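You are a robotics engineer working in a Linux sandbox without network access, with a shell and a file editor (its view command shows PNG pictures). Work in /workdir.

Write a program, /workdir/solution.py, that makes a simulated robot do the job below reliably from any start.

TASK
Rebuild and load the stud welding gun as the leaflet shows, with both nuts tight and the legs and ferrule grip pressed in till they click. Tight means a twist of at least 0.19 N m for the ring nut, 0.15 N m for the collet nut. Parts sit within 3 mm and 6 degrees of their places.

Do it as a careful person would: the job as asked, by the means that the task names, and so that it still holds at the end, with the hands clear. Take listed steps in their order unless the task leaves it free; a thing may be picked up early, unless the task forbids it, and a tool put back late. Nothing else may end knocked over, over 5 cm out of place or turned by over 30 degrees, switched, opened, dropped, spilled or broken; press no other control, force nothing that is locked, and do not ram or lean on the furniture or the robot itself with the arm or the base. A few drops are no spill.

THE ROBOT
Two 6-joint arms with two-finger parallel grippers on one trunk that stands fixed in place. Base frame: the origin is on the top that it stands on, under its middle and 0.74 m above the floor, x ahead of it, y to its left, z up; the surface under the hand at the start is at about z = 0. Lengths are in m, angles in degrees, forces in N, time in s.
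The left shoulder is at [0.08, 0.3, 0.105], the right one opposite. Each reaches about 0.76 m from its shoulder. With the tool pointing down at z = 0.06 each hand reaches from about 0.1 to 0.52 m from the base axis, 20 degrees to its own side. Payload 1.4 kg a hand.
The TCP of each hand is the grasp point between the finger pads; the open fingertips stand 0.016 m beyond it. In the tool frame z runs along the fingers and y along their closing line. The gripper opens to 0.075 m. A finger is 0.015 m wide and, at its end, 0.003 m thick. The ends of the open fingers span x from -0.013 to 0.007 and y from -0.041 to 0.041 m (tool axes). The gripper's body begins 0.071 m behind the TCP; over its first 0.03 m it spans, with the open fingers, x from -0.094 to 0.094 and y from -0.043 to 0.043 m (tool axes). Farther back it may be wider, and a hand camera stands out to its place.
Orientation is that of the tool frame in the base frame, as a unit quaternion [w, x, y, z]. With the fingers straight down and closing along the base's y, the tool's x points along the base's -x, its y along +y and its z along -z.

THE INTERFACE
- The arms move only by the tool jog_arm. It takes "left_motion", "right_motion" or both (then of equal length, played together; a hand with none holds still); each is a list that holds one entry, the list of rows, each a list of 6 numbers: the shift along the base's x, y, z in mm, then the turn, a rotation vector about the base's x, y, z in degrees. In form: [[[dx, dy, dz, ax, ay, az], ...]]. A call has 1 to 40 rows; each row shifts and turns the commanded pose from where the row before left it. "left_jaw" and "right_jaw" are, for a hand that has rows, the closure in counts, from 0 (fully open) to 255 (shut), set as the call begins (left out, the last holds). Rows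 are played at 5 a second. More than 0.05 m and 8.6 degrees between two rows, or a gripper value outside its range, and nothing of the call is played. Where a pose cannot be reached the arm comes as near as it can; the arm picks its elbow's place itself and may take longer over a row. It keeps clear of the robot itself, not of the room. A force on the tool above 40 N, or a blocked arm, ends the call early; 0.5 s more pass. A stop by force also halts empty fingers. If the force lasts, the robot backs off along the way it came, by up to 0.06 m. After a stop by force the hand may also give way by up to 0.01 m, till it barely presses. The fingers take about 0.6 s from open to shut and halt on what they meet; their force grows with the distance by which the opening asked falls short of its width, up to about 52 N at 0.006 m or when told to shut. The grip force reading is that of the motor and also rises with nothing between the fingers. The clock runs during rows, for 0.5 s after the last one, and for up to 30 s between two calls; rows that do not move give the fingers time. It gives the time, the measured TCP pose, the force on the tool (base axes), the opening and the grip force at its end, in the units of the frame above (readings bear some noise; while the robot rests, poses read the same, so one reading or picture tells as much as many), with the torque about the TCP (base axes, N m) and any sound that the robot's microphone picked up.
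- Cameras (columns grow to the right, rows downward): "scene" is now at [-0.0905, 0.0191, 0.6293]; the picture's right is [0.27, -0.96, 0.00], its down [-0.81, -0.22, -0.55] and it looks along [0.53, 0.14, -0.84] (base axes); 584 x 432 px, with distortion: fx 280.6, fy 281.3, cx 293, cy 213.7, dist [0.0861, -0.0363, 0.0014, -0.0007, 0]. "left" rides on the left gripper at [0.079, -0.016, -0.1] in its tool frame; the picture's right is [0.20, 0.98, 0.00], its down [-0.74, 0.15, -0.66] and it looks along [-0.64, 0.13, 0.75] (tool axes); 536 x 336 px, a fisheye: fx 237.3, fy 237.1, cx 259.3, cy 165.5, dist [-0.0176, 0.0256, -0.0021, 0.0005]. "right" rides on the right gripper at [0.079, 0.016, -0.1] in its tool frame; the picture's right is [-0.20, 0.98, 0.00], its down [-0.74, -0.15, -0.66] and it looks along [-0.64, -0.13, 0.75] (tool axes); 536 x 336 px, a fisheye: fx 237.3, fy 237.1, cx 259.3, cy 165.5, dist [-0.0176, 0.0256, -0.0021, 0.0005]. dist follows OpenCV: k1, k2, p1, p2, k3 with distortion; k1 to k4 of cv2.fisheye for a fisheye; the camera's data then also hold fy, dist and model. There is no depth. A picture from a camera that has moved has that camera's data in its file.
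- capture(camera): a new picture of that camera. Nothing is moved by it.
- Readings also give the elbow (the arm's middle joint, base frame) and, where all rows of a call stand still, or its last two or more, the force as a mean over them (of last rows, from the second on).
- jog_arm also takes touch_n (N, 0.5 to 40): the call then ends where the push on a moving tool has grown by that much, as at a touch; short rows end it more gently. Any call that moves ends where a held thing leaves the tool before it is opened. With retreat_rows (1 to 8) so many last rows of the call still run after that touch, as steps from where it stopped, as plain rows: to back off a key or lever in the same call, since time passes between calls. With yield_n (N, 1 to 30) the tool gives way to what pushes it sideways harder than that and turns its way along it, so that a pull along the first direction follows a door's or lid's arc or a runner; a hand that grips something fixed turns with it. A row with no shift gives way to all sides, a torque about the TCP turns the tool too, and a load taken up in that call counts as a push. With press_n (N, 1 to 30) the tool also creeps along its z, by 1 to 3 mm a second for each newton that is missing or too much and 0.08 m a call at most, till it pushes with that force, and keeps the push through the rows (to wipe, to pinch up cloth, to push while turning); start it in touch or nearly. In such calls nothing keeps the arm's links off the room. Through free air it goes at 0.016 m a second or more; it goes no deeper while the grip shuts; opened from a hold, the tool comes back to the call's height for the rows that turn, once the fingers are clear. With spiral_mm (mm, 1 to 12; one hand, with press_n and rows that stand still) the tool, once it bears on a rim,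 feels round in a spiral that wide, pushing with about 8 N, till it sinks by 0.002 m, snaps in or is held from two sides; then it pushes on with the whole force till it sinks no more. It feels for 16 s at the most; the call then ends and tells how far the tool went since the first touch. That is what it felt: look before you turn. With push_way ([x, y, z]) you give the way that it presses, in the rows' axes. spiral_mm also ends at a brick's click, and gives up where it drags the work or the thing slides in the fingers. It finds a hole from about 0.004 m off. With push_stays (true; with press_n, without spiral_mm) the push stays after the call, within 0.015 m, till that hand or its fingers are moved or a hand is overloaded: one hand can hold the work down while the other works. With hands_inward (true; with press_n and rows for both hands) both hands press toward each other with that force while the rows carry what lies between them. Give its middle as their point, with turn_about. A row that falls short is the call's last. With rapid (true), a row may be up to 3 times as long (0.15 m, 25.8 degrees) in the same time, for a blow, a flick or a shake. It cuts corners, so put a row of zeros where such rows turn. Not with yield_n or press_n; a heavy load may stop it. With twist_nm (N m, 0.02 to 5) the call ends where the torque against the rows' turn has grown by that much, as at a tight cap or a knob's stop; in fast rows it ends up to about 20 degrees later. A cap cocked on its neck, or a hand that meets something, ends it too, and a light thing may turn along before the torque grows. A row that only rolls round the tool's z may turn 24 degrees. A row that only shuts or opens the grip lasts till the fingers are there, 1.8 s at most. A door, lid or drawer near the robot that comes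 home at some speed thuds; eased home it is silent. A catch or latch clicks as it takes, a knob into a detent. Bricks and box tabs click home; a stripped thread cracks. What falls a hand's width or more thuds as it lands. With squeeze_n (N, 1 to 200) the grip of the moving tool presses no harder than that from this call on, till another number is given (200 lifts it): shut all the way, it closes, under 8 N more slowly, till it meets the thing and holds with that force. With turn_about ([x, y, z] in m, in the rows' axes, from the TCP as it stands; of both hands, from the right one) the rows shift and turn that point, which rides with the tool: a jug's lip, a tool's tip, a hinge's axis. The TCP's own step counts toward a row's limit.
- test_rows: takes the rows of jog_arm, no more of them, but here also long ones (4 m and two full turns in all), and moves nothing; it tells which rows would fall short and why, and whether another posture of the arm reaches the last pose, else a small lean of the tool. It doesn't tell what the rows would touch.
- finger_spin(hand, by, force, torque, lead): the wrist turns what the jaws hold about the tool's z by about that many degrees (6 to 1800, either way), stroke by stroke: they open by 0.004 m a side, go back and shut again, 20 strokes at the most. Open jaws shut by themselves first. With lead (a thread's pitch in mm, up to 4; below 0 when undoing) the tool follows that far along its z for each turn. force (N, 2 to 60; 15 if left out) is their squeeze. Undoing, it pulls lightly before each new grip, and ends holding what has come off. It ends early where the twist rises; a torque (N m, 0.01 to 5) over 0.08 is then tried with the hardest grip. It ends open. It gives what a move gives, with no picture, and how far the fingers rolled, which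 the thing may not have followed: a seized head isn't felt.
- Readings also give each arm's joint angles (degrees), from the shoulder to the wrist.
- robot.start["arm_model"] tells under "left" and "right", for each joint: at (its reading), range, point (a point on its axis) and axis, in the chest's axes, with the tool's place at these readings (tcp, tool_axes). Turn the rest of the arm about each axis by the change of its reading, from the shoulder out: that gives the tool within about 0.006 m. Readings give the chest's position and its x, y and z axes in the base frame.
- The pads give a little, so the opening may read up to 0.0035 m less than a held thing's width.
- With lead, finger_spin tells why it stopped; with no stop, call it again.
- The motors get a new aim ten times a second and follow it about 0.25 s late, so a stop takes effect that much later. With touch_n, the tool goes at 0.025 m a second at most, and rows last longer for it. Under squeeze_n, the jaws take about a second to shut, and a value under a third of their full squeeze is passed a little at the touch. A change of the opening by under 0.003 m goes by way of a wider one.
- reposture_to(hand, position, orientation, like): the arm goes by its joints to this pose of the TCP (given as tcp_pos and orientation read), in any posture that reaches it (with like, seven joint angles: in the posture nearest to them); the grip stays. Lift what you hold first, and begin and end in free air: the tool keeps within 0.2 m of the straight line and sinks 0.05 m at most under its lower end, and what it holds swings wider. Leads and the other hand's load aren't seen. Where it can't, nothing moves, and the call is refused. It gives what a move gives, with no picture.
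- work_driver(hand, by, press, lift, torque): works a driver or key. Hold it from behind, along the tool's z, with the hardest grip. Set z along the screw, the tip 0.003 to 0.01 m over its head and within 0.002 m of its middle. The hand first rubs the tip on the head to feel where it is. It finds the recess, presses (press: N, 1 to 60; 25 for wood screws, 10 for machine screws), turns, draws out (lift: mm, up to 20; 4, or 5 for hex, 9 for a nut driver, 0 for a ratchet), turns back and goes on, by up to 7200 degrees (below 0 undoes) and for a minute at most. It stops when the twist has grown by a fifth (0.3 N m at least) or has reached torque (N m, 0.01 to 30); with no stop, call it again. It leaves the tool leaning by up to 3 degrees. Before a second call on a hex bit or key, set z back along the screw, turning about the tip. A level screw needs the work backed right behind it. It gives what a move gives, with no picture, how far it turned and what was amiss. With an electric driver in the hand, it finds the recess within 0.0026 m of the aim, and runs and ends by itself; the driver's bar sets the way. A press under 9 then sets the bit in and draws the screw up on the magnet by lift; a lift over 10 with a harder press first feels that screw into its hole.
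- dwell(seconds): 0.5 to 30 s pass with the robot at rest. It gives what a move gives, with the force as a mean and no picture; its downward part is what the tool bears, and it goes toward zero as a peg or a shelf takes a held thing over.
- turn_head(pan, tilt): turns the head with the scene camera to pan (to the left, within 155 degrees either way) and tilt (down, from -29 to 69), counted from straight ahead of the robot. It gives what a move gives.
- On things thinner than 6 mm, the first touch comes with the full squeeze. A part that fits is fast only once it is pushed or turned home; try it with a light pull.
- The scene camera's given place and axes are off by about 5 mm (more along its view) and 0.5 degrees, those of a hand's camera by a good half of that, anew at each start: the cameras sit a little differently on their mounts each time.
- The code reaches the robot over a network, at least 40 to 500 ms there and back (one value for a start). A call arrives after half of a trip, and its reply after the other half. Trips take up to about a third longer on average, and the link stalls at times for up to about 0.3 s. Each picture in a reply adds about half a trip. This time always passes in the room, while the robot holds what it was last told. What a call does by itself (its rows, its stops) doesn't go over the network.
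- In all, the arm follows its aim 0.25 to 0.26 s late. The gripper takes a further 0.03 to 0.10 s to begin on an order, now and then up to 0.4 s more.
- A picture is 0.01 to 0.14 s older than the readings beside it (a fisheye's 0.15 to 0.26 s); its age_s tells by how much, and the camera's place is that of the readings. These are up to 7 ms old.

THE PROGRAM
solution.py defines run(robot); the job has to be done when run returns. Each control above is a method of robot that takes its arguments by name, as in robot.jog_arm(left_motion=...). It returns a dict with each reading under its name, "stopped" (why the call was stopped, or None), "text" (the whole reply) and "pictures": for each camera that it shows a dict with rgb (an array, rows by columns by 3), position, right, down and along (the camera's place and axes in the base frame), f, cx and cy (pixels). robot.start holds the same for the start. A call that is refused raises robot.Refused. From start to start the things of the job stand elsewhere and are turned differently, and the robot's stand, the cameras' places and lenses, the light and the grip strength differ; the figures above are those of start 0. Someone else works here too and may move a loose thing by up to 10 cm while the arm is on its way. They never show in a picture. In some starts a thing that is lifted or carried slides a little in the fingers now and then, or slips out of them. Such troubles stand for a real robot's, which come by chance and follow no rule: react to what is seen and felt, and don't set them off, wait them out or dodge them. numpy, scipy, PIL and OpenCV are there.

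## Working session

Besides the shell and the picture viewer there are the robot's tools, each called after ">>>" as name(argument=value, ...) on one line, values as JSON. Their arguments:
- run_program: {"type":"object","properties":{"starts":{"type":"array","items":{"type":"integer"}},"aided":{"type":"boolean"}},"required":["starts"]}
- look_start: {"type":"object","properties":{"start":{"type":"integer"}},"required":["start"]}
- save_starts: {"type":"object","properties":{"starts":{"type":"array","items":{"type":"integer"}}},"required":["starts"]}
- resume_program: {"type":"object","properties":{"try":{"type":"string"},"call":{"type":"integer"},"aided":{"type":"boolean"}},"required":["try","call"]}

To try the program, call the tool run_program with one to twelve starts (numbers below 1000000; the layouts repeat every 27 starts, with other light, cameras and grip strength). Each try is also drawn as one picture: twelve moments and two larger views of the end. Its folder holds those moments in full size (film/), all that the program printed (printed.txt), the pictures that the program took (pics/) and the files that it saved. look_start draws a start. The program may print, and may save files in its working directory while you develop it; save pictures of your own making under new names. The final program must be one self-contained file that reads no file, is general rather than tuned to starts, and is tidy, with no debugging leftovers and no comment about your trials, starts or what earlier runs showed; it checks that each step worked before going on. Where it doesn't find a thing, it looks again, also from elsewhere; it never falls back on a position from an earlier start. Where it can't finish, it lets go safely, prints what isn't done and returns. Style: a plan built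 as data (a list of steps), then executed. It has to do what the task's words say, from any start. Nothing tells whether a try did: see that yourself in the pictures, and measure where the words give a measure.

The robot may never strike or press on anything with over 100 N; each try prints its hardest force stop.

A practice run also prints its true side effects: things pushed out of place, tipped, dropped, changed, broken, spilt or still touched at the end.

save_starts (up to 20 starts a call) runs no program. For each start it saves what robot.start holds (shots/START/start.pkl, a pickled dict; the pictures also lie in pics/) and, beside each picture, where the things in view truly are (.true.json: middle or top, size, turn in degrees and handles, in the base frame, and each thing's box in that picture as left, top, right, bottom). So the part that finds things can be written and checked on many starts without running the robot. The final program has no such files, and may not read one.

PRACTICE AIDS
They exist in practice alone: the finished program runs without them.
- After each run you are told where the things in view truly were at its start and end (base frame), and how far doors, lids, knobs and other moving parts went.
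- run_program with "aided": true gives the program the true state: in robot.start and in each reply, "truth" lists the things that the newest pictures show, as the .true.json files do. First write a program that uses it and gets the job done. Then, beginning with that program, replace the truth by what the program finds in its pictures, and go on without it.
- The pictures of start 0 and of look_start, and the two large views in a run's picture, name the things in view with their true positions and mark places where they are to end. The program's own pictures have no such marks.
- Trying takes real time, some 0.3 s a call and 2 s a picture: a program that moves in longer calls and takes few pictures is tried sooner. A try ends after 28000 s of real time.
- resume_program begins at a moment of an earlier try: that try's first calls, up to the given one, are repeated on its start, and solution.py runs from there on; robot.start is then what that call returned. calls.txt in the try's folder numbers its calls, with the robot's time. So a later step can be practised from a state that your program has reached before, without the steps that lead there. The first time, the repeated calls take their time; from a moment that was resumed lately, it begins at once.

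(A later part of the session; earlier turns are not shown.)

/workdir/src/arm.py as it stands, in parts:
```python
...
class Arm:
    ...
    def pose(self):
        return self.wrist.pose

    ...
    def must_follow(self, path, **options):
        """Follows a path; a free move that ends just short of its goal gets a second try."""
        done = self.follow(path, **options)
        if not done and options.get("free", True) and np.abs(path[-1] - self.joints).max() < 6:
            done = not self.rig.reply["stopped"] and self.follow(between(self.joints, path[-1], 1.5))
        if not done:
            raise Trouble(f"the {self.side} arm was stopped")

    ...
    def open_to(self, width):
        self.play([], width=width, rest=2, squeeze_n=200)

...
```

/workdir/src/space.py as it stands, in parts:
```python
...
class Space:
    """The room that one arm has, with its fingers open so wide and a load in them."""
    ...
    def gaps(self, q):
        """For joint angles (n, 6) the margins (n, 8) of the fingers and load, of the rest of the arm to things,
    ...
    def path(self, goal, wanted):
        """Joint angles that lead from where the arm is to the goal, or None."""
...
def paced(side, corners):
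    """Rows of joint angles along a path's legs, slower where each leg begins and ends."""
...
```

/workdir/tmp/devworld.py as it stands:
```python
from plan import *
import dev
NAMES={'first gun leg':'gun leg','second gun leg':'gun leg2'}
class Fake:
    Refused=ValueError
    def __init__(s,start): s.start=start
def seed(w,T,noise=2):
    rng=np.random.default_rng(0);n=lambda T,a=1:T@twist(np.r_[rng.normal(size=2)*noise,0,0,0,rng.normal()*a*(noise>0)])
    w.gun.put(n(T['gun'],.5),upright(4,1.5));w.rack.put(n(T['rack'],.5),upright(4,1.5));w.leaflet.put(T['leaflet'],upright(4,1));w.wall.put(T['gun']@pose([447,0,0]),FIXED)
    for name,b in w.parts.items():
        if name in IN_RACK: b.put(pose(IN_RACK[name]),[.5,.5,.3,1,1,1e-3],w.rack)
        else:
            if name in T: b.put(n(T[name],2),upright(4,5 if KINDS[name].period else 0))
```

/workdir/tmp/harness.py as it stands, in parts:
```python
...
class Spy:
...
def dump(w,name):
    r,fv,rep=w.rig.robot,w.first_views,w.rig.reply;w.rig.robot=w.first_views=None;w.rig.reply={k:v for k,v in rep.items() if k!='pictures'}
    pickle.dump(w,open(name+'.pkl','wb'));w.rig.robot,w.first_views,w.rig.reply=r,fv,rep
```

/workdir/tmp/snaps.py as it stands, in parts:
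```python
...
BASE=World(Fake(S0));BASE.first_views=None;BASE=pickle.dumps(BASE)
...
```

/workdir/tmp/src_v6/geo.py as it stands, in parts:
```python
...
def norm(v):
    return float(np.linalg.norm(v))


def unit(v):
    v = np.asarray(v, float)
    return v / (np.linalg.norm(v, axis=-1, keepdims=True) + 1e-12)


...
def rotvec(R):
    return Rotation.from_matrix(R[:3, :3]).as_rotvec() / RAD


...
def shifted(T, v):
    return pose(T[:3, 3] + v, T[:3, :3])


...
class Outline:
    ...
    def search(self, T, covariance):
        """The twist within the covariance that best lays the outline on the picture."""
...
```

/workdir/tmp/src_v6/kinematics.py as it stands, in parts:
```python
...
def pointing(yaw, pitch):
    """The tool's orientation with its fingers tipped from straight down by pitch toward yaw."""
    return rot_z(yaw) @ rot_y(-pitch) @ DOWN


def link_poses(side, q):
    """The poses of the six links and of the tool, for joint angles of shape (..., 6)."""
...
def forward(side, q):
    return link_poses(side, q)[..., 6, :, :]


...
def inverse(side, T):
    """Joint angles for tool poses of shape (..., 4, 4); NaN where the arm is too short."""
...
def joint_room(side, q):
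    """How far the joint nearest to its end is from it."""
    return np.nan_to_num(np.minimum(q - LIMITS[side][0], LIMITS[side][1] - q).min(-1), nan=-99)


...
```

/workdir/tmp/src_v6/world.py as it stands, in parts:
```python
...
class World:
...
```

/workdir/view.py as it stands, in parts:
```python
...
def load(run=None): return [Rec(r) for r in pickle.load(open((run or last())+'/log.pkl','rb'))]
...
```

>>> run_program(starts=[259,263,258,264,267,245,252,253,243,244], aided=true)

```text
start 259: the program ran to its end; ended at 996 s after 578 calls; force stops 0; side effects: none; picture: runs/041_start259/film.png
truly, at the start (base frame, m): plunge spring middle [0.228, 0.234, 0.011], turned 93.0 degrees; gun piston middle [0.068, -0.144, 0.029], turned -18.0 degrees; dust bellows middle [0.365, -0.066, 0.011], turned 15.0 degrees; stud collet middle [0.343, -0.248, 0.019], turned -88.0 degrees; long weld stud middle [0.33, -0.395, 0.029], turned -90.0 degrees; foot plate middle [0.06, -0.472, 0.006], turned 49.0 degrees; ceramic ferrule middle [0.124, -0.224, 0.008], turned 75.0 degrees; ring nut middle [0.292, -0.008, 0.008], turned -87.0 degrees; collet nut middle [0.156, -0.146, 0.008], turned 90.0 degrees; gun leg middle [0.33, -0.445, 0.063], turned -90.0 degrees; gun leg middle [0.33, -0.495, 0.063], turned -90.0 degrees; ferrule grip middle [0.392, -0.553, 0.01], turned -39.0 degrees; leaflet middle [0.518, 0.097, 0.133], turned -91.0 degrees
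truly, at the end (base frame, m): dust bellows middle [0.28, -0.15, 0.142], turned 14.0 degrees; stud collet middle [0.28, -0.15, 0.173], turned -127.0 degrees; long weld stud middle [0.28, -0.15, 0.198], turned 39.0 degrees; foot plate middle [0.279, -0.15, 0.2], turned -90.0 degrees; ceramic ferrule middle [0.28, -0.15, 0.214], turned 160.0 degrees; ring nut middle [0.28, -0.15, 0.123], turned -17.0 degrees; collet nut middle [0.28, -0.15, 0.166], turned 33.0 degrees; gun leg middle [0.28, -0.104, 0.149], turned -20.0 degrees; gun leg middle [0.28, -0.196, 0.149], turned 19.0 degrees; ferrule grip middle [0.279, -0.15, 0.205], turned 24.0 degrees
 |survey t0 c15 |spring t53 d=113.5 |piston t133 d=110.4 |nut t166 d=119.9 |nut t216 1076 0.72 |bellows t345/161 d=130.8 |collet t398 d=154.0 |nut t436 d=160.8 |nut t481 1085 0.39 |stud t613 d=172.4 |leg t654 114:115/115/115 114:116/104 d=90.8c |leg t742 d=90.1c |plate t789 d=194.4 |grip t841 d=194.1c |ferrule t885 SLID [-1  0  5  0  0  0] d=209.3
The gun is rebuilt and loaded.
real 1001 s cpu 112 s

start 263: the program ran to its end; ended at 1001 s after 537 calls; force stops 0; side effects: none; picture: runs/041_start263/film.png
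truly, at the start (base frame, m): plunge spring middle [0.452, 0.144, 0.011], turned 9.0 degrees; gun piston middle [0.151, 0.248, 0.029], turned 91.0 degrees; dust bellows middle [0.131, 0.432, 0.011], turned -179.0 degrees; stud collet middle [0.152, -0.125, 0.019], turned -96.0 degrees; long weld stud middle [0.38, -0.145, 0.029], turned -90.0 degrees; foot plate middle [0.31, -0.377, 0.006], turned 21.0 degrees; ceramic ferrule middle [0.421, -0.017, 0.008], turned 158.0 degrees; ring nut middle [0.232, 0.397, 0.008], turned -35.0 degrees; collet nut middle [0.34, 0.329, 0.008], turned 177.0 degrees; gun leg middle [0.38, -0.195, 0.063], turned -90.0 degrees; gun leg middle [0.38, -0.245, 0.063], turned -90.0 degrees; ferrule grip middle [0.185, -0.27, 0.01], turned -177.0 degrees; leaflet middle [0.505, 0.396, 0.133], turned -99.0 degrees
truly, at the end (base frame, m): gun piston middle [0.33, 0.1, 0.141], turned 179.0 degrees; dust bellows middle [0.33, 0.1, 0.142], turned -168.0 degrees; stud collet middle [0.33, 0.1, 0.173], turned -19.0 degrees; long weld stud middle [0.33, 0.1, 0.198], turned -10.0 degrees; foot plate middle [0.329, 0.1, 0.2], turned 90.0 degrees; ceramic ferrule middle [0.329, 0.099, 0.214], turned 70.0 degrees; ring nut middle [0.33, 0.1, 0.123], turned -115.0 degrees; collet nut middle [0.33, 0.1, 0.166], turned 96.0 degrees; gun leg middle [0.33, 0.146, 0.149], turned -60.0 degrees; gun leg middle [0.33, 0.054, 0.149], turned -60.0 degrees; ferrule grip middle [0.329, 0.1, 0.205], turned 33.0 degrees; leaflet middle [0.512, 0.396, 0.133], turned -97.0 degrees
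 |survey t0 c15 |spring t51 SLID [  2   0  -3  -1 -10   0] SLID [-1  0 -4  0 -8  0] d=111.0 |piston t122 d=110.9 |nut t166 d=119.3 |nut t207 380 no 0.09 823 no 0.06 1082 0.73 |bellows t336 d=130.3 |collet t379 d=153.9 |nut t426 d=160.7 |nut t469 1085 0.37 |stud t598 d=172.4 |leg t644 114:113 d=87.6c |leg t699 114:115/103 d=90.9c |plate t759 208:207 d=194.7 |grip t807 d=194.7c |ferrule t896 d=207.8
The gun is rebuilt and loaded.
real 911 s cpu 112 s

start 258: the program ran to its end; ended at 934 s after 503 calls; force stops 0; side effects: none; picture: runs/041_start258/film.png
truly, at the start (base frame, m): plunge spring middle [0.372, 0.219, 0.011], turned 147.0 degrees; dust bellows middle [0.153, 0.509, 0.011], turned -17.0 degrees; stud collet middle [0.258, 0.001, 0.019], turned 27.0 degrees; long weld stud middle [0.33, -0.095, 0.029], turned -90.0 degrees; foot plate middle [0.43, 0.054, 0.006], turned -96.0 degrees; ceramic ferrule middle [0.255, -0.178, 0.008], turned 121.0 degrees; ring nut middle [0.306, 0.377, 0.008], turned -177.0 degrees; collet nut middle [0.299, 0.561, 0.008], turned 63.0 degrees; gun leg middle [0.33, -0.145, 0.063], turned -90.0 degrees; gun leg middle [0.33, -0.195, 0.063], turned -90.0 degrees; ferrule grip middle [0.191, 0.251, 0.01], turned -69.0 degrees; leaflet middle [0.566, 0.453, 0.133], turned -78.0 degrees
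truly, at the end (base frame, m): gun piston middle [0.28, 0.15, 0.141], turned 179.0 degrees; dust bellows middle [0.28, 0.15, 0.142], turned -137.0 degrees; stud collet middle [0.28, 0.15, 0.173], turned 26.0 degrees; foot plate middle [0.28, 0.15, 0.2], turned -90.0 degrees; ceramic ferrule middle [0.279, 0.15, 0.214], turned 142.0 degrees; ring nut middle [0.28, 0.15, 0.123], turned 142.0 degrees; collet nut middle [0.28, 0.15, 0.166], turned -48.0 degrees; gun leg middle [0.28, 0.196, 0.149], turned -48.0 degrees; gun leg middle [0.28, 0.104, 0.149], turned -50.0 degrees; ferrule grip middle [0.28, 0.15, 0.205], turned -117.0 degrees; leaflet middle [0.566, 0.453, 0.133], turned -78.0 degrees
 |survey t0 c15 |spring t62 d=114.8 |piston t109 d=111.7 |nut t149 d=119.2 |nut t200 1082 0.53 |bellows t320 d=130.7 |collet t374 d=153.2 |nut t417 d=160.3 |nut t468 1084 0.63 |stud t604 d=172.9 |leg t649 d=88.9c |leg t703 114:114 d=90.1c |plate t752 d=194.7 |grip t801 d=193.9c |ferrule t858
  !! c469 i137 the hand does not get down to the ceramic ferrule @ fetch [ 250 -181    8] t0 true (255,-178 z0-16 t0 y121) SLID [ -6   0 -23   0  19   0] SLID [-2  0  7  0 -3  0] d=207.9
The gun is rebuilt and loaded.
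real 818 s cpu 92 s

start 264: the program ran to its end; ended at 1010 s after 519 calls; force stops 0; side effects: sg stud is still touched; picture: runs/041_start264/film.png
truly, at the start (base frame, m): plunge spring middle [0.231, -0.118, 0.011], turned -104.0 degrees; gun piston middle [0.139, 0.098, 0.029], turned 101.0 degrees; dust bellows middle [0.114, 0.169, 0.011], turned -106.0 degrees; stud collet middle [0.477, -0.272, 0.019], turned 139.0 degrees; long weld stud middle [0.442, -0.117, 0.029], turned -45.0 degrees; foot plate middle [0.304, -0.277, 0.006], turned 157.0 degrees; ceramic ferrule middle [0.341, 0.065, 0.008], turned -24.0 degrees; ring nut middle [0.208, 0.245, 0.008], turned 174.0 degrees; collet nut middle [0.076, 0.035, 0.008], turned 146.0 degrees; gun leg middle [0.477, -0.152, 0.063], turned -45.0 degrees; gun leg middle [0.513, -0.187, 0.063], turned -45.0 degrees; ferrule grip middle [0.207, -0.171, 0.01], turned 74.0 degrees; leaflet middle [0.265, 0.417, 0.133], turned -42.0 degrees
truly, at the end (base frame, m): gun piston middle [0.234, 0.021, 0.141], turned 135.0 degrees; dust bellows middle [0.234, 0.021, 0.142], turned 158.0 degrees; stud collet middle [0.317, -0.076, 0.006], turned 17.0 degrees; long weld stud middle [0.241, -0.348, 0.32], turned -89.0 degrees; foot plate middle [0.304, -0.277, 0.006], turned 157.0 degrees; ceramic ferrule middle [0.341, 0.065, 0.008], turned -24.0 degrees; ring nut middle [0.233, 0.021, 0.123], turned 130.0 degrees; collet nut middle [0.234, 0.021, 0.166], turned -178.0 degrees; gun leg middle [0.477, -0.152, 0.063], turned -45.0 degrees; gun leg middle [0.513, -0.187, 0.063], turned -45.0 degrees; ferrule grip middle [0.207, -0.171, 0.01], turned 74.0 degrees; leaflet middle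 [0.265, 0.417, 0.133], turned -42.0 degrees
 |survey t0 c15 |spring t55 SLID [ 0  0 -1  0 -9  0] SLID [-1  0 -3  0 -9  0]
  !! c32 i13 the left arm cannot reach that far @ glide [240  21 145] t8 true (231,18 z137-163 t9 y-70) SLID [2 0 2 0 8 0] d=112.4 |piston t143 d=111.3 |nut t181 d=119.7 |nut t247 1083 0.67 |bellows t383 [! 192  w 3: the arm would meet the robot's body; short by 0.00] [! 194  w 1: the arm would meet the robot's body; short by 0.00]
  !! c197 i54 the left arm was stopped @ glide [124 172  10] t0 true (114,169 z0-21 t0 y-106) [! 204  w 5: the arm would meet the robot's body; short by 0.00] [! 206  w 1: the arm would meet the robot's body; short by 0.00]
  !! c209 i55 the left arm was stopped @ glide [124 172  10] t0 true (114,169 z0-21 t0 y-106) [! 219  w 5: the arm would meet the robot's body; short by 0.00] [! 221  w 1: the arm would meet the robot's body; short by 0.00] [! 224  w 1: the arm would meet the robot's body; short by 0.01]
  !! c225 i56 the right arm was stopped @ glide [124 173  11] t0 true (114,169 z0-21 t0 y-106) SLID [-4  0  2  0  5  0] 170:171/160 d=132.6 |collet t601 170:169/159 d=153.9 |nut t659 179:179/165 d=159.3 |nut t712 1083 0.60 |stud t855 192:191 d=172.8 seat [ 0.2 -0.2  3.1  1.   0.2]
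  !! c456 i118 is not in its seat @ do [243  24 201] t1 true (234,21 z173-223 t0 y-5) SLID [ -6   0  -5   0 -24   0]
  !! c470 i122 there is no room to put down @ fetch [243  23 196] t23 true (235,21 z173-223 t1 y-5)
  !! c477 i122 there is no room to put down @ fetch [ 238 -346  316] t44 true (239,-349 z294-345 t21 y-90)
  !! c485 i124 there is no room to put down @ fetch [ 243 -344  317] t43 true (243,-348 z296-346 t21 y-89)
  !! c489 i124 there is no room to put down @ fetch [ 241 -345  316] t43 true (242,-348 z294-345 t21 y-89)
  !! c493 i124 there is no room to put down @ fetch [ 240 -344  317] t44 true (241,-347 z295-345 t21 y-89)
  !! c501 i126 there is no room to put down @ fetch [ 242 -345  316] t43 true (241,-348 z295-345 t21 y-89)
  !! c505 i126 there is no room to put down @ fetch [ 242 -345  316] t43 true (241,-348 z295-345 t21 y-89)
  !! c509 i126 there is no room to put down @ fetch [ 240 -345  317] t44 true (241,-348 z295-345 t21 y-89)
  !! c517 i128 there is no room to put down @ fetch [ 242 -345  316] t43 true (241,-348 z295-346 t21 y-90)
Not done: fitting the long weld stud, fitting the first gun leg, fitting the second gun leg, fitting the foot plate, fitting the ferrule grip, fitting the ceramic ferrule.
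real 950 s cpu 106 s

start 267: the program ran to its end; ended at 1108 s after 524 calls; force stops 0; side effects: none; picture: runs/041_start267/film.png
truly, at the start (base frame, m): plunge spring middle [0.163, 0.465, 0.011], turned -82.0 degrees; gun piston middle [0.101, 0.092, 0.029], turned -24.0 degrees; dust bellows middle [0.299, 0.228, 0.011], turned 101.0 degrees; stud collet middle [0.196, 0.084, 0.019], turned -172.0 degrees; long weld stud middle [0.33, -0.145, 0.029], turned -90.0 degrees; foot plate middle [0.306, -0.033, 0.006], turned 33.0 degrees; ceramic ferrule middle [0.333, -0.319, 0.008], turned 156.0 degrees; ring nut middle [0.211, 0.305, 0.008], turned -150.0 degrees; collet nut middle [0.43, 0.133, 0.008], turned -179.0 degrees; gun leg middle [0.33, -0.195, 0.063], turned -90.0 degrees; gun leg middle [0.33, -0.245, 0.063], turned -90.0 degrees; ferrule grip middle [0.225, -0.158, 0.01], turned -114.0 degrees; leaflet middle [0.56, 0.383, 0.133], turned -95.0 degrees
truly, at the end (base frame, m): gun piston middle [0.28, 0.1, 0.141], turned -1.0 degrees; dust bellows middle [0.28, 0.1, 0.142], turned 126.0 degrees; stud collet middle [0.28, 0.1, 0.173], turned 135.0 degrees; foot plate middle [0.28, 0.1, 0.2], turned 90.0 degrees; ceramic ferrule middle [0.28, 0.1, 0.214], turned -100.0 degrees; ring nut middle [0.28, 0.1, 0.123], turned -89.0 degrees; collet nut middle [0.28, 0.1, 0.166], turned -100.0 degrees; gun leg middle [0.28, 0.146, 0.149], turned -40.0 degrees; gun leg middle [0.28, 0.054, 0.149], turned -30.0 degrees; ferrule grip middle [0.28, 0.1, 0.205], turned -4.0 degrees; leaflet middle [0.56, 0.383, 0.133], turned -95.0 degrees
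 |survey t0 c29 |spring t96 d=114.0 |piston t147 d=111.2 |nut t198 d=118.8 |nut t256 1079 0.65 |bellows t401
  !! c169 i53 has moved @ fetch [375 210  10] t0 true (390,206 z0-21 t0 y86) d=130.5 |collet t463 d=153.4 |nut t510 d=160.6 |nut t567 1098 0.41 |stud t744 d=172.6 |leg t799 d=89.0c |leg t858 114:115 d=90.4c |plate t915 d=195.2 |grip t972 d=194.8c |ferrule t1041 d=207.6
The gun is rebuilt and loaded.
real 925 s cpu 97 s

start 245: the program ran to its end; ended at 943 s after 518 calls; force stops 0; side effects: none; picture: runs/041_start245/film.png
truly, at the start (base frame, m): plunge spring middle [0.215, 0.133, 0.011], turned 40.0 degrees; gun piston middle [0.524, 0.086, 0.029], turned -78.0 degrees; dust bellows middle [0.237, -0.08, 0.011], turned 41.0 degrees; stud collet middle [0.336, 0.087, 0.019], turned 54.0 degrees; long weld stud middle [0.38, -0.245, 0.029], turned -90.0 degrees; foot plate middle [0.286, -0.2, 0.006], turned 107.0 degrees; ceramic ferrule middle [0.424, -0.169, 0.008], turned 51.0 degrees; ring nut middle [0.249, 0.261, 0.008], turned -166.0 degrees; collet nut middle [0.148, 0.232, 0.008], turned 2.0 degrees; gun leg middle [0.38, -0.295, 0.063], turned -90.0 degrees; gun leg middle [0.38, -0.345, 0.063], turned -90.0 degrees; ferrule grip middle [0.357, -0.455, 0.01], turned 87.0 degrees; leaflet middle [0.478, 0.379, 0.133], turned -102.0 degrees
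truly, at the end (base frame, m): gun piston middle [0.33, 0.0, 0.141], turned -91.0 degrees; dust bellows middle [0.33, 0.0, 0.142], turned 92.0 degrees; stud collet middle [0.33, 0.0, 0.173], turned 125.0 degrees; foot plate middle [0.33, 0.0, 0.2], turned 90.0 degrees; ceramic ferrule middle [0.33, 0.0, 0.214], turned 62.0 degrees; ring nut middle [0.33, 0.0, 0.123], turned 144.0 degrees; collet nut middle [0.33, 0.0, 0.166], turned -39.0 degrees; gun leg middle [0.33, 0.046, 0.149], turned -30.0 degrees; gun leg middle [0.33, -0.046, 0.149], turned -40.0 degrees; ferrule grip middle [0.33, 0.0, 0.205], turned 157.0 degrees; leaflet middle [0.478, 0.379, 0.133], turned -102.0 degrees
 |survey t0 c15 |spring t54 d=115.4 |piston t99 d=110.6 |nut t134 d=118.5 |nut t182 1086 0.51 |bellows t331 d=131.0 seat [-0.5  1.8 -0.2  0.9  0.4] |collet t376 d=153.4 |nut t423 d=160.2 |nut t506 1089 0.71 |stud t654 d=172.5 |leg t699 d=89.9c |leg t747 114:114 d=89.4c |plate t796 d=194.1 |grip t837 205:206/196 d=195.0c |ferrule t895 d=207.0
The gun is rebuilt and loaded.
real 849 s cpu 100 s

start 252: the program ran to its end; ended at 1046 s after 501 calls; force stops 0; side effects: none; picture: runs/041_start252/film.png
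truly, at the start (base frame, m): plunge spring middle [0.129, 0.128, 0.011], turned 76.0 degrees; gun piston middle [0.267, 0.245, 0.029], turned -37.0 degrees; dust bellows middle [0.229, 0.418, 0.011], turned 46.0 degrees; stud collet middle [0.442, 0.122, 0.019], turned -150.0 degrees; long weld stud middle [0.33, -0.095, 0.029], turned -90.0 degrees; foot plate middle [0.159, 0.001, 0.006], turned 26.0 degrees; ceramic ferrule middle [0.076, -0.127, 0.008], turned -75.0 degrees; ring nut middle [0.189, 0.295, 0.008], turned 90.0 degrees; collet nut middle [0.284, 0.361, 0.008], turned 6.0 degrees; gun leg middle [0.33, -0.145, 0.063], turned -90.0 degrees; gun leg middle [0.33, -0.195, 0.063], turned -90.0 degrees; ferrule grip middle [0.423, 0.05, 0.01], turned -131.0 degrees; leaflet middle [0.483, 0.527, 0.133], turned -92.0 degrees
truly, at the end (base frame, m): gun piston middle [0.28, 0.15, 0.141], turned -1.0 degrees; dust bellows middle [0.28, 0.15, 0.142], turned -96.0 degrees; stud collet middle [0.28, 0.15, 0.173], turned 167.0 degrees; long weld stud middle [0.28, 0.151, 0.198], turned -70.0 degrees; foot plate middle [0.28, 0.15, 0.2], turned 90.0 degrees; ceramic ferrule middle [0.28, 0.15, 0.214], turned -34.0 degrees; ring nut middle [0.28, 0.15, 0.123], turned 130.0 degrees; collet nut middle [0.28, 0.15, 0.166], turned -25.0 degrees; gun leg middle [0.28, 0.196, 0.149], turned -50.0 degrees; gun leg middle [0.28, 0.104, 0.149], turned -40.0 degrees; ferrule grip middle [0.28, 0.15, 0.205], turned 169.0 degrees; leaflet middle [0.483, 0.527, 0.133], turned -92.0 degrees
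 |survey t0 c15 |spring t55 d=114.7 |piston t107 d=110.9 |nut t154 d=119.0 |nut t215 1081 0.48 |bellows t355 d=130.5 |collet t411 d=152.7 |nut t468 d=160.4 |nut t520 1092 0.39 |stud t669 d=172.4 |leg t720 d=89.3c |leg t782 d=89.9c |plate t834
  !! c399 i115 has moved @ fetch [241 -38   5] t0 true (244,-42 z0-11 t0 y28) d=194.4 |grip t908 d=194.8c |ferrule t961 d=209.7
The gun is rebuilt and loaded.
real 975 s cpu 96 s

start 253: the program ran to its end; ended at 1034 s after 557 calls; force stops 0; side effects: none; picture: runs/041_start253/film.png
truly, at the start (base frame, m): plunge spring middle [0.231, 0.105, 0.011], turned -38.0 degrees; gun piston middle [0.4, 0.225, 0.029], turned -74.0 degrees; dust bellows middle [0.411, 0.272, 0.011], turned 13.0 degrees; stud collet middle [0.188, 0.019, 0.019], turned -157.0 degrees; long weld stud middle [0.38, -0.145, 0.029], turned -90.0 degrees; foot plate middle [0.155, -0.222, 0.006], turned -102.0 degrees; ceramic ferrule middle [0.23, -0.067, 0.008], turned -2.0 degrees; ring nut middle [0.513, 0.017, 0.008], turned 124.0 degrees; collet nut middle [0.232, 0.016, 0.008], turned 0.0 degrees; gun leg middle [0.38, -0.195, 0.063], turned -90.0 degrees; gun leg middle [0.38, -0.245, 0.063], turned -90.0 degrees; ferrule grip middle [0.457, -0.21, 0.01], turned -55.0 degrees; leaflet middle [0.616, 0.422, 0.133], turned -98.0 degrees
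truly, at the end (base frame, m): gun piston middle [0.33, 0.1, 0.141], turned -91.0 degrees; dust bellows middle [0.33, 0.1, 0.142], turned 24.0 degrees; stud collet middle [0.33, 0.1, 0.173], turned -75.0 degrees; long weld stud middle [0.33, 0.1, 0.198], turned -10.0 degrees; foot plate middle [0.331, 0.1, 0.2], turned -90.0 degrees; ceramic ferrule middle [0.331, 0.099, 0.214], turned -85.0 degrees; ring nut middle [0.33, 0.1, 0.123], turned 107.0 degrees; collet nut middle [0.331, 0.1, 0.166], turned 70.0 degrees; gun leg middle [0.33, 0.146, 0.149], turned -60.0 degrees; gun leg middle [0.33, 0.054, 0.149], turned -50.0 degrees; ferrule grip middle [0.331, 0.1, 0.205], turned -15.0 degrees
 |survey t0 c15 |spring t50 d=114.9 |piston t99 125:126/116 d=111.3 |nut t151 d=118.5 |nut t203 152 no 0.09 1080 0.53 |bellows t344 d=130.9 |collet t396 d=154.0 |nut t445 d=161.8 |nut t492 1089 0.61 |stud t632 d=172.9 |leg t681 d=88.3c |leg t740 d=89.1c |plate t790 d=194.1 |grip t888 205:205 d=194.9c |ferrule t936 d=207.8 seat [-0.2 -0.2  2.1 -0.   1.6]
  !! c533 i154 is not in its seat @ do [330 102 217] t1 true (330,100 z206-222 t0 y-1) SLID [-2  0  0  0  9  0] d=206.3
The gun is rebuilt and loaded.
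real 977 s cpu 101 s

start 243: the program ran to its end; ended at 1115 s after 497 calls; force stops 0; side effects: none; picture: runs/041_start243/film.png
truly, at the start (base frame, m): plunge spring middle [0.274, 0.303, 0.011], turned -62.0 degrees; gun piston middle [0.202, 0.465, 0.029], turned -114.0 degrees; dust bellows middle [0.445, 0.298, 0.011], turned -103.0 degrees; stud collet middle [0.171, 0.168, 0.019], turned 14.0 degrees; long weld stud middle [0.33, -0.095, 0.029], turned -90.0 degrees; foot plate middle [0.358, 0.032, 0.006], turned 22.0 degrees; ceramic ferrule middle [0.177, -0.135, 0.008], turned -148.0 degrees; ring nut middle [0.316, 0.484, 0.008], turned -40.0 degrees; collet nut middle [0.417, 0.228, 0.008], turned -96.0 degrees; gun leg middle [0.33, -0.145, 0.063], turned -90.0 degrees; gun leg middle [0.33, -0.195, 0.063], turned -90.0 degrees; ferrule grip middle [0.41, -0.078, 0.01], turned -79.0 degrees; leaflet middle [0.587, 0.433, 0.133], turned -87.0 degrees
truly, at the end (base frame, m): gun piston middle [0.28, 0.15, 0.141], turned 179.0 degrees; dust bellows middle [0.28, 0.15, 0.142], turned -172.0 degrees; stud collet middle [0.28, 0.15, 0.173], turned 62.0 degrees; long weld stud middle [0.28, 0.15, 0.198], turned -70.0 degrees; foot plate middle [0.28, 0.15, 0.2], turned -90.0 degrees; ceramic ferrule middle [0.28, 0.15, 0.214], turned -96.0 degrees; ring nut middle [0.28, 0.15, 0.123], turned -147.0 degrees; collet nut middle [0.28, 0.15, 0.166], turned -128.0 degrees; gun leg middle [0.28, 0.196, 0.149], turned -50.0 degrees; gun leg middle [0.28, 0.104, 0.149], turned -70.0 degrees; ferrule grip middle [0.28, 0.15, 0.205], turned -89.0 degrees; leaflet middle [0.587, 0.433, 0.133], turned -87.0 degrees
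 |survey t0 c15 |spring t59 d=113.4 |piston t117 d=110.7 |nut t176 d=118.3 |nut t239 1083 0.50 |bellows t389 d=130.9 |collet t450 d=153.5 |nut t499 d=160.4 |nut t565 1091 0.55 |stud t727 d=171.8 |leg t778 114:114/108 d=89.3c |leg t859 d=89.2c |plate t915 d=194.4 |grip t982 d=194.4c |ferrule t1043 d=209.1
The gun is rebuilt and loaded.
real 947 s cpu 98 s

start 244: the program ran to its end; ended at 943 s after 537 calls; force stops 0; side effects: none; picture: runs/041_start244/film.png
truly, at the start (base frame, m): plunge spring middle [0.352, 0.196, 0.011], turned -159.0 degrees; gun piston middle [0.43, 0.287, 0.029], turned -28.0 degrees; dust bellows middle [0.241, 0.336, 0.011], turned 68.0 degrees; stud collet middle [0.418, 0.124, 0.019], turned 62.0 degrees; long weld stud middle [0.38, -0.245, 0.029], turned -90.0 degrees; foot plate middle [0.155, -0.067, 0.006], turned -107.0 degrees; ceramic ferrule middle [0.522, -0.233, 0.008], turned 116.0 degrees; ring nut middle [0.158, 0.154, 0.008], turned 108.0 degrees; collet nut middle [0.224, 0.183, 0.008], turned -36.0 degrees; gun leg middle [0.38, -0.295, 0.063], turned -90.0 degrees; gun leg middle [0.38, -0.345, 0.063], turned -90.0 degrees; ferrule grip middle [0.293, -0.1, 0.01], turned -161.0 degrees; leaflet middle [0.606, 0.314, 0.133], turned -76.0 degrees
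truly, at the end (base frame, m): gun piston middle [0.33, 0.0, 0.141], turned -90.0 degrees; dust bellows middle [0.33, 0.0, 0.142], turned 98.0 degrees; stud collet middle [0.33, -0.001, 0.173], turned 93.0 degrees; foot plate middle [0.329, 0.0, 0.2], turned -90.0 degrees; ceramic ferrule middle [0.329, 0.0, 0.214], turned 147.0 degrees; ring nut middle [0.33, 0.0, 0.123], turned 68.0 degrees; collet nut middle [0.33, -0.001, 0.166], turned -125.0 degrees; gun leg middle [0.33, 0.046, 0.149], turned -30.0 degrees; gun leg middle [0.33, -0.046, 0.149], turned -40.0 degrees; ferrule grip middle [0.329, 0.0, 0.205], turned 149.0 degrees; leaflet middle [0.606, 0.314, 0.133], turned -76.0 degrees
 |survey t0 c15 |spring t50 d=113.2 |piston t90 d=110.7 |nut t128 d=118.6 |nut t174 867 no 0.35 1083 0.59 |bellows t329 d=130.4 |collet t374 d=153.1 |nut t417 179:179/170 d=160.9 |nut t481 1097 0.50 |stud t636/179 d=172.8 |leg t696 114:115 d=90.4c |leg t745 d=90.1c |plate t792 d=194.1 |grip t841 d=194.8c |ferrule t889 d=207.8
The gun is rebuilt and loaded.
real 874 s cpu 84 s
```

```bash
cd /workdir && cat tmp/zoom.py && cat tmp/q9.py && ./py tmp/zoom.py 041_start264 70 117 118 119 120 121 122
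```

```text
import sys
from show import *
run=sys.argv[1];L=load('/workdir/runs/'+run);h=int(sys.argv[2]);ims=[];lab=[]
for i in map(int,sys.argv[3:]):
    r=L[i];f=[f for f in r['fits'] if f[0]==r['tag']]
    if not f: continue
    c=f[-1][2].mean(0)
    for pts in ([],[f[-1][2]]):
        ims.append(overlay(pic(r),pts,centre=tuple(c),half=(h*0.6,h),out=240,gain=1.5));lab.append(str(i))
sheet(ims,min(8,len(ims)),'/workdir/tmp/a.png',labels=lab)
from harness import *
run,a,b=sys.argv[1],int(sys.argv[2]),int(sys.argv[3])
L=pickle.load(open(f'/workdir/runs/{run}/log.pkl','rb'))
for i in range(a,b):
    r=L[i];P=r['poses'];n=r['tag']
    if n not in P: print(i,r['cam'],r['call'],'-');continue
    G=inv(P['gun body']);T=G@P[n];side=r['parents'][n]
    print(i,r['cam'][0],r['call'],'foot',T[:3,3].round(1),'ax',(T[:2,2]/RAD).round(1),*(['inhand',(inv(P[n])@r['wrists'][side])[:3,3].round(1),(r['wrists'][side][:3,2]).round(2)] if side in SIDES else []),[(f[0].split()[-1],round(f[1],2)) for f in r['fits'] if f[0] in(n,'gun body')])
```

View /workdir/tmp/a.png

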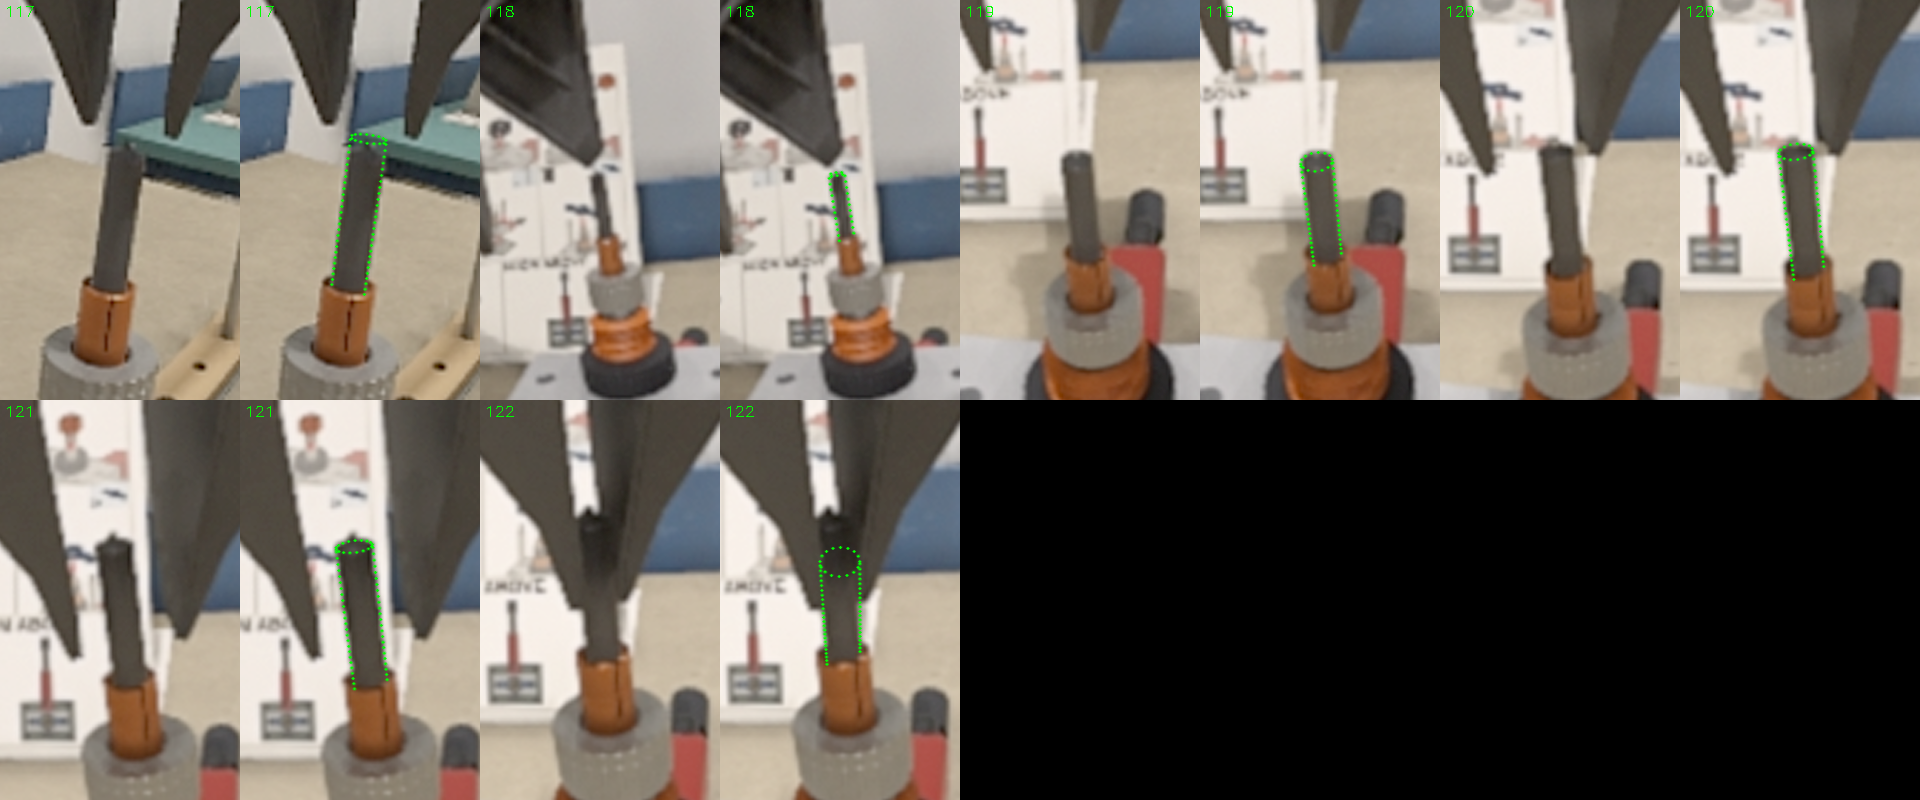

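```bash
cd /workdir && cat > tmp/q11.py <<'EOF'
from harness import *
import glob
for run in sys.argv[1:]:
    M=pickle.load(open(f'/workdir/runs/{run}/moves.pkl','rb'))
    for f in sorted(glob.glob(f'/workdir/runs/{run}/trouble*.pkl'),key=lambda s:int(s.split('trouble')[1][:-4])):
        c=int(f.split('trouble')[1][:-4]);w=pickle.load(open(f,'rb'))
        ms=[m for m in M if c-8<m['call']<=c and not m['done']]
        for m in ms[:1]:
            arm=w.arms[m['side']];sp=Space(w,arm,m['width'],alone=True)
            q=np.array([m['path'][-1],m['q1']])
            print(run,c,m['side'],m['tag'],'q',q[0].round(0),'tcp',forward(arm.side,q[0])[:3,3].round(0),'z',forward(arm.side,q[0])[:3,2].round(2),'x',forward(arm.side,q[0])[:3,0].round(2))
            print('   true  ',sp.gaps(q)[:,2:6].round(0).tolist(),'off',arm.wrist.offsets.round(1))
            for a in w.arms.values(): a.wrist.offsets=a.wrist.offsets*0
            sp=Space(w,arm,m['width'],alone=True)
            print('   nominal',sp.gaps(q)[:,2:6].round(0).tolist())
EOF
./py tmp/q11.py 041_start264 040_start205; grep -n "meet" -r runs/041_start264/calls.txt | head; sed -n 190,194p runs/041_start264/calls.txt | cut -c1-300
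```

```text
041_start264 197 left dust bellows q [-55. -24.  56. -26. -20. -94.] tcp [122. 183.  23.] z [-0.33 -0.12 -0.94] x [ 0.79  0.5  -0.35]
   true   [[73.0, 41.0, 19.0, 297.0], [83.0, 50.0, 21.0, 296.0]] off [-0.2  0.2 -0.5 -3.5 -0.3 -0.9 -4.7  2.9  1.9]
   nominal [[71.0, 39.0, 7.0, 310.0], [82.0, 48.0, 8.0, 309.0]]
041_start264 209 left dust bellows q [-78. -26.  53. -21.  26. 100.] tcp [119. 179.  41.] z [ 0.4   0.19 -0.9 ] x [-0.84 -0.3  -0.44]
   true   [[80.0, 54.0, 18.0, 284.0], [86.0, 60.0, 17.0, 283.0]] off [-0.2  0.2 -0.5 -3.5 -0.4 -0.9 -4.8  2.8  1.9]
   nominal [[75.0, 51.0, 6.0, 292.0], [81.0, 56.0, 5.0, 292.0]]
041_start264 225 right dust bellows q [ 86.  41. -25. -28. -17. -62.] tcp [103. 172.  47.] z [ 0.31  0.17 -0.94] x [-0.87 -0.35 -0.35]
   true   [[92.0, 58.0, 176.0, 10.0], [100.0, 65.0, 174.0, 11.0]] off [-1.1 -0.3 -0.5  0.9 -0.8 -1.5  4.8  6.2 -1.4]
   nominal [[90.0, 55.0, 176.0, 4.0], [98.0, 63.0, 175.0, 5.0]]
041_start264 477 left long weld stud q [ 15. -35.  -5. -12.  -0.  -0.] tcp [234. 347. 342.] z [ 0.76  0.2  -0.62] x [-0.59 -0.16 -0.79]
   true   [[325.0, 280.0, 109.0, 474.0], [326.0, 281.0, 112.0, 474.0]] off [ 0.3  0.  -0.3 -3.6 -0.6 -1.3 -7.   1.5  2.5]
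   nominal [[320.0, 275.0, 99.0, 478.0], [321.0, 276.0, 101.0, 479.0]]
040_start205 548 right first gun leg q [ 46. -11.   9. -27. -15. -20.] tcp [ 284. -109.  206.] z [ 0.52  0.16 -0.84] x [-0.77 -0.34 -0.54]
   true   [[230.0, 185.0, 141.0, 343.0], [326.0, 281.0, 105.0, 456.0]] off [-0.2 -0.4 -0.1 -2.   0.1 -1.8 -8.8  6.7  2.9]
   nominal [[226.0, 181.0, 134.0, 345.0], [321.0, 276.0, 97.0, 460.0]]
040_start205 726 left ceramic ferrule q [-76.  34.   1. -75. -31. -37.] tcp [ 122. -223.   30.] z [-0.37 -0.65 -0.66] x [ 0.4   0.53 -0.75]
   true   [[12.0, 38.0, 192.0, -10.0], [19.0, 47.0, 192.0, 2.0]] off [  1.2   0.3   0.2  -1.4  -1.1  -4.1 -16.7   4.2   6. ]
   nominal [[9.0, 37.0, 192.0, -12.0], [16.0, 48.0, 192.0, 0.0]]
190 400.1 s capture
191 401.6 s jog_arm
192 402.8 s jog_arm
193 403.7 s reposture_to
194 404.5 s jog_arm
```

```bash
cd /workdir && cat > solution.py <<'EOF'
import sys
sys.path[:0]=['/workdir/tmp']
from harness import *
@guarded
def run(robot):
    w=World(Spy(robot));rng=np.random.default_rng(0);out=[]
    for a in w.arms.values(): a.must_follow(paced(a.side,[a.joints,np.array([(60 if a.side=='left' else -60),*TUCKED])])) if a.side=='right' else None
    arm=w.arms['left']
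    for a in w.arms.values(): a.wrist.offsets=a.wrist.offsets*0
    sp=Space(w,arm,40,alone=True)
    arm.open_to(40)
    n=0
    while n<700:
        base=SHOULDER['left' if n%2 else 'right']
        r,b=rng.uniform(80,200),rng.uniform(-130,130)
        T=pose((base[0]+r*np.cos(b*RAD),base[1]+r*np.sin(b*RAD),rng.uniform(15,70)),pointing(rng.uniform(0,360),rng.uniform(-15,60)))
        pre=shifted(T,unit((T[:3,3]-base)*[1,1,0])*70+60*UP)
        q=inverse('left',np.array([T,pre]))
        if joint_room('left',q).min()<3: continue
        g=sp.gaps(q)
        if not(-25<g[0,4:6].min()<22) or g[0,2]<0 or g[0,-1]<0 or g[1,4:6].min()<20: continue
        goals=[arm.command]+list(forward('left',np.linspace(arm.joints,q[1],9)[1:]))+[pose(pre[:3,3]+(T-pre)[:3,3]*t,T[:3,:3]) for t in np.linspace(0,1,25)[1:]]
        rows=[[*map(float,b[:3,3]-a[:3,3]),*map(float,rotvec(b[:3,:3]@a[:3,:3].T))] for a,b in zip(goals,goals[1:])]
        try: rep=robot.test_rows(left_motion=[rows]);txt=rep['text']
        except robot.Refused as e: txt='REFUSED '+str(e)
        if n<4: print(g[0].round(0),txt[:600])
        out.append((np.array(goals),txt));n+=1
    pickle.dump(out,open('probe.pkl','wb'))
EOF
```

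```text
(no output)
```

>>> run_program(starts=[0], aided=true)

```text
start 0: the program ran to its end; ended at 64 s after 704 calls; force stops 0; side effects: none; picture: runs/042_start0/film.png
truly, at the start (base frame, m): plunge spring middle [0.274, 0.303, 0.011], turned -62.0 degrees; gun piston middle [0.202, 0.465, 0.029], turned -114.0 degrees; dust bellows middle [0.445, 0.298, 0.011], turned -103.0 degrees; stud collet middle [0.171, 0.168, 0.019], turned 14.0 degrees; long weld stud middle [0.33, -0.095, 0.029], turned -90.0 degrees; foot plate middle [0.358, 0.032, 0.006], turned 22.0 degrees; ceramic ferrule middle [0.177, -0.135, 0.008], turned -148.0 degrees; ring nut middle [0.316, 0.484, 0.008], turned -40.0 degrees; collet nut middle [0.417, 0.228, 0.008], turned -96.0 degrees; gun leg middle [0.33, -0.145, 0.063], turned -90.0 degrees; gun leg middle [0.33, -0.195, 0.063], turned -90.0 degrees; ferrule grip middle [0.41, -0.078, 0.01], turned -79.0 degrees; leaflet middle [0.587, 0.433, 0.133], turned -87.0 degrees
truly, at the end (base frame, m): plunge spring middle [0.274, 0.303, 0.011], turned -62.0 degrees; gun piston middle [0.202, 0.465, 0.029], turned -114.0 degrees; dust bellows middle [0.445, 0.298, 0.011], turned -103.0 degrees; stud collet middle [0.171, 0.168, 0.019], turned 14.0 degrees; long weld stud middle [0.33, -0.095, 0.029], turned -90.0 degrees; foot plate middle [0.358, 0.032, 0.006], turned 22.0 degrees; ceramic ferrule middle [0.177, -0.135, 0.008], turned -148.0 degrees; ring nut middle [0.316, 0.484, 0.008], turned -40.0 degrees; collet nut middle [0.417, 0.228, 0.008], turned -96.0 degrees; gun leg middle [0.33, -0.145, 0.063], turned -90.0 degrees; gun leg middle [0.33, -0.195, 0.063], turned -90.0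 degrees; ferrule grip middle [0.41, -0.078, 0.01], turned -79.0 degrees; leaflet middle [0.587, 0.433, 0.133], turned -87.0 degrees
[ 21.  43. 103.  58. 169.  19.  99.  25.] left hand would fall short: row 8, 9, 10, 11, 12, 13, 14, 15, 16, 17, 18, 19, 20, 21, 22, 23, 24, 25, 26, 27, 28, 29, 30, 31, 32 (row 8: the arm would meet the other arm; short by 0.006 m and 0.0 degrees; no clear posture reaches the last pose from here)
[ 78. 108. 118.  73.  -6. 477. 241.  42.] every row is in reach
[ 14.  -1.  36.  40. 184.  21. 341.  16.] left hand would fall short: row 7, 8, 9, 10, 11, 12, 13, 14, 15, 16, 17, 18, 19, 20, 21, 22, 23, 24, 25, 26, 27, 28, 29, 30, 31, 32 (row 7: the arm would meet the other arm; short by 0.015 m and 2.0 degrees; no clear posture reaches the last pose from here)
[ 79. 106.  83.  69.   9. 454.  59.   5.] every row is in reach
real 163 s cpu 6 s
```

```bash
cd /workdir && cat > tmp/q12.py <<'EOF'
from snaps import *
import collections
D=pickle.load(open('/workdir/runs/042_start0/probe.pkl','rb'))
w=pickle.loads(BASE)
for a in w.arms.values(): a.wrist.offsets=a.wrist.offsets*0
sp=Space(w,w.arms['left'],40,alone=True)
C=collections.Counter();B=[];F=[]
for i,(G,t) in enumerate(D):
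    m=re.search(r'\(row (\d+): ([^;]*);',t)
    C[(i%2,m.group(2) if m else t[:30],m and int(m.group(1))>8)]+=1
    q=inverse('left',G)
    if m and 'body' in m.group(2) and int(m.group(1))>9:
        k=int(m.group(1));B.append((i%2,q[k],q[k-1]));F+=[(i%2,x) for x in q[8:k]]
    elif not m: F+=[(i%2,x) for x in q[8:]]
for k,v in C.items(): print(k,v)
for own in 1,0:
    b=np.array([x[1] for x in B if x[0]==own]);f=np.array([x[1] for x in F if x[0]==own])
    if not len(b): continue
    gb=sp.gaps(b)[:,5-own];gf=sp.gaps(f)[:,5-own]
    print('own',own,'blocked at',np.percentile(gb,[0,5,25,50,75,95,100]).round(0),len(b),'free down to',np.percentile(gf,[0,1,5,25]).round(0))
pickle.dump((B,F),open('/workdir/tmp/selfcol.pkl','wb'))
EOF
./py tmp/q12.py
```

```text
(0, 'the arm would meet the other arm', False) 155
(1, 'every row is in reach', None) 228
(0, 'the arm would meet the other arm', True) 37
(1, "the arm would meet the robot's body", True) 92
(0, 'every row is in reach', None) 89
(1, "the arm would meet the robot's body", False) 30
(0, "the arm would meet the robot's body", False) 6
(0, "the arm would meet the robot's body", True) 63
own 1 blocked at [-25. -22. -16.  -5.   4.  15.  22.] 92 free down to [-24. -15.  -5.  16.]
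own 0 blocked at [-43. -27. -16.   1.  10.  27.  39.] 62 free down to [-41. -28. -14.   9.]
```

```bash
cd /workdir && cat > tmp/q13.py <<'EOF'
from snaps import *
from scipy.optimize import least_squares
B,F=pickle.load(open('/workdir/tmp/selfcol.pkl','rb'))
own=np.array([b[0] for b in B]);qb=np.array([(b[1]+b[2])/2 for b in B]);fo=np.array([f[0] for f in F])[::2];qf=np.array([f[1] for f in F])[::2]
def frames(q,own):
    P=link_poses('left',q).copy()
    P[...,1,3]-=np.where(own,300,-300)[:,None];P[...,0,3]-=60
    return P
Pb,Pf=frames(qb,own),frames(qf,fo)
def boxd(p,lo,hi):
    d=np.maximum(lo-p,p-hi);return np.linalg.norm(d.clip(0),axis=-1)+np.minimum(d.max(-1),0)
def model(x,P,kind):
    balls=x[6:].reshape(-1,4);T=P[:,6]
    c=np.einsum('nij,kj->nki',T[:,:3,:3],balls[:,:3])+T[:,None,:3,3]
    if kind=='box': d=boxd(c,np.array([-100,-x[1],-100]),np.array([x[0],x[1],x[2]]))
    elif kind=='cyl':
        a=np.hypot(c[...,0]-x[1],c[...,1])-x[0];b=c[...,2]-x[2];d=np.hypot(a.clip(0),b.clip(0))+np.minimum(np.maximum(a,b),0)
    else:
        a=np.hypot(c[...,0]-x[1],c[...,1])-x[0];b=c[...,2]-x[2];d=np.hypot(a.clip(0),b.clip(0))+np.minimum(np.maximum(a,b),0)
        d=np.minimum(d,boxd(c,np.array([-100,-x[4],-100]),np.array([x[3],x[4],x[5]])))
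    return (d-balls[:,3]).min(1)
rng=np.random.default_rng(0)
for kind in 'box','cyl','both':
  for nb in 2,4,6:
    best=None
    for tr in range(6):
        balls=np.array([(0,0,-20,30),(-44,0,-130,50),(81,-16,-106,30),(-44,0,-70,50),(-80,0,-80,30),(0,0,-70,40)])[:nb]+rng.normal(size=(nb,4))*10
        x0=np.concatenate([[45,45 if kind=='box' else 0,120,40,100,30],balls.ravel()])
        r=least_squares(lambda x:np.concatenate([model(x,Pb,kind),0.5*model(x,Pf,kind).clip(None,0),0.02*(x-x0)]),x0,loss='soft_l1',f_scale=3,max_nfev=60)
        if best is None or r.cost<best.cost: best=r
    x=best.x;print(kind,nb,'cost %.0f'%best.cost,np.percentile(model(x,Pb,kind),[0,5,25,75,95,100]).round(0),model(x,Pf,kind).min().round(),x[:6].round(),x[6:].reshape(-1,4).round().astype(int).tolist(),flush=True)
EOF
time ./py tmp/q13.py
```

```text
box 2 cost 3645 [-38. -15.  -3.   8.  16.  37.] -37.0 [ -7.  23.  40.  40. 100.  30.] [[-9, 1, -23, 115], [-80, -30, -237, 240]]
box 4 cost 2116 [-18.  -8.  -2.   5.  17.  39.] -14.0 [ 74. 134.  91.  40. 100.  30.] [[0, -18, 0, -22], [-54, 4, -160, 103], [85, -17, 15, -41], [-1, 23, 12, -26]]
box 6 cost 2343 [-16.  -9.  -2.   5.  20.  37.] -15.0 [ 62. 120.  71.  40. 100.  30.] [[2, -18, 4, -8], [-55, -7, -162, 126], [169, -1, 30, -50], [0, 27, 21, -15], [-75, -4, -82, 25], [-29, 1, -81, 30]]
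cyl 2 cost 2346 [-21.  -9.  -2.   6.  15.  22.] -22.0 [139. -21.  90.  40. 100.  30.] [[-5, -1, -14, -6], [-48, 2, -158, 98]]
cyl 4 cost 2034 [-21. -10.  -2.   5.  10.  22.] -22.0 [143. -21.  92.  40. 100.  30.] [[-4, -1, -12, -10], [-29, 2, -79, 21], [79, -25, -98, -29], [-58, 54, 31, -62]]
cyl 6 cost 1913 [-20. -10.  -1.   4.  10.  21.] -18.0 [140. -18. 110.  40. 100.  30.] [[3, 43, 9, -47], [-41, 6, -111, 35], [59, -22, -105, -26], [-18, -2, -18, -14], [-73, 2, -95, 10], [8, -8, -19, -18]]
both 2 cost 1679 [-14.  -8.  -2.   5.  12.  29.] -23.0 [168.  -5. 326. 103. 187. 144.] [[-8, 0, -24, -51], [-86, -20, -238, -51]]
both 4 cost 1033 [-9. -6. -2.  4.  9. 12.] -10.0 [112.   5. 246.  94. 173. 124.] [[-3, -1, -11, -42], [-41, 0, -91, -1], [85, -27, -116, -56], [-21, -11, -81, -12]]
both 6 cost 965 [-11.  -6.  -2.   3.   8.  15.] -9.0 [117.   2. 220.  92. 173. 124.] [[-3, -1, -10, -42], [36, -16, -161, -32], [67, -18, -113, -42], [-37, 0, -88, -4], [-97, 1, -109, -32], [-8, -6, -64, -28]]
real	3m11.169s
user	3m10.965s
sys	0m0.180s
```

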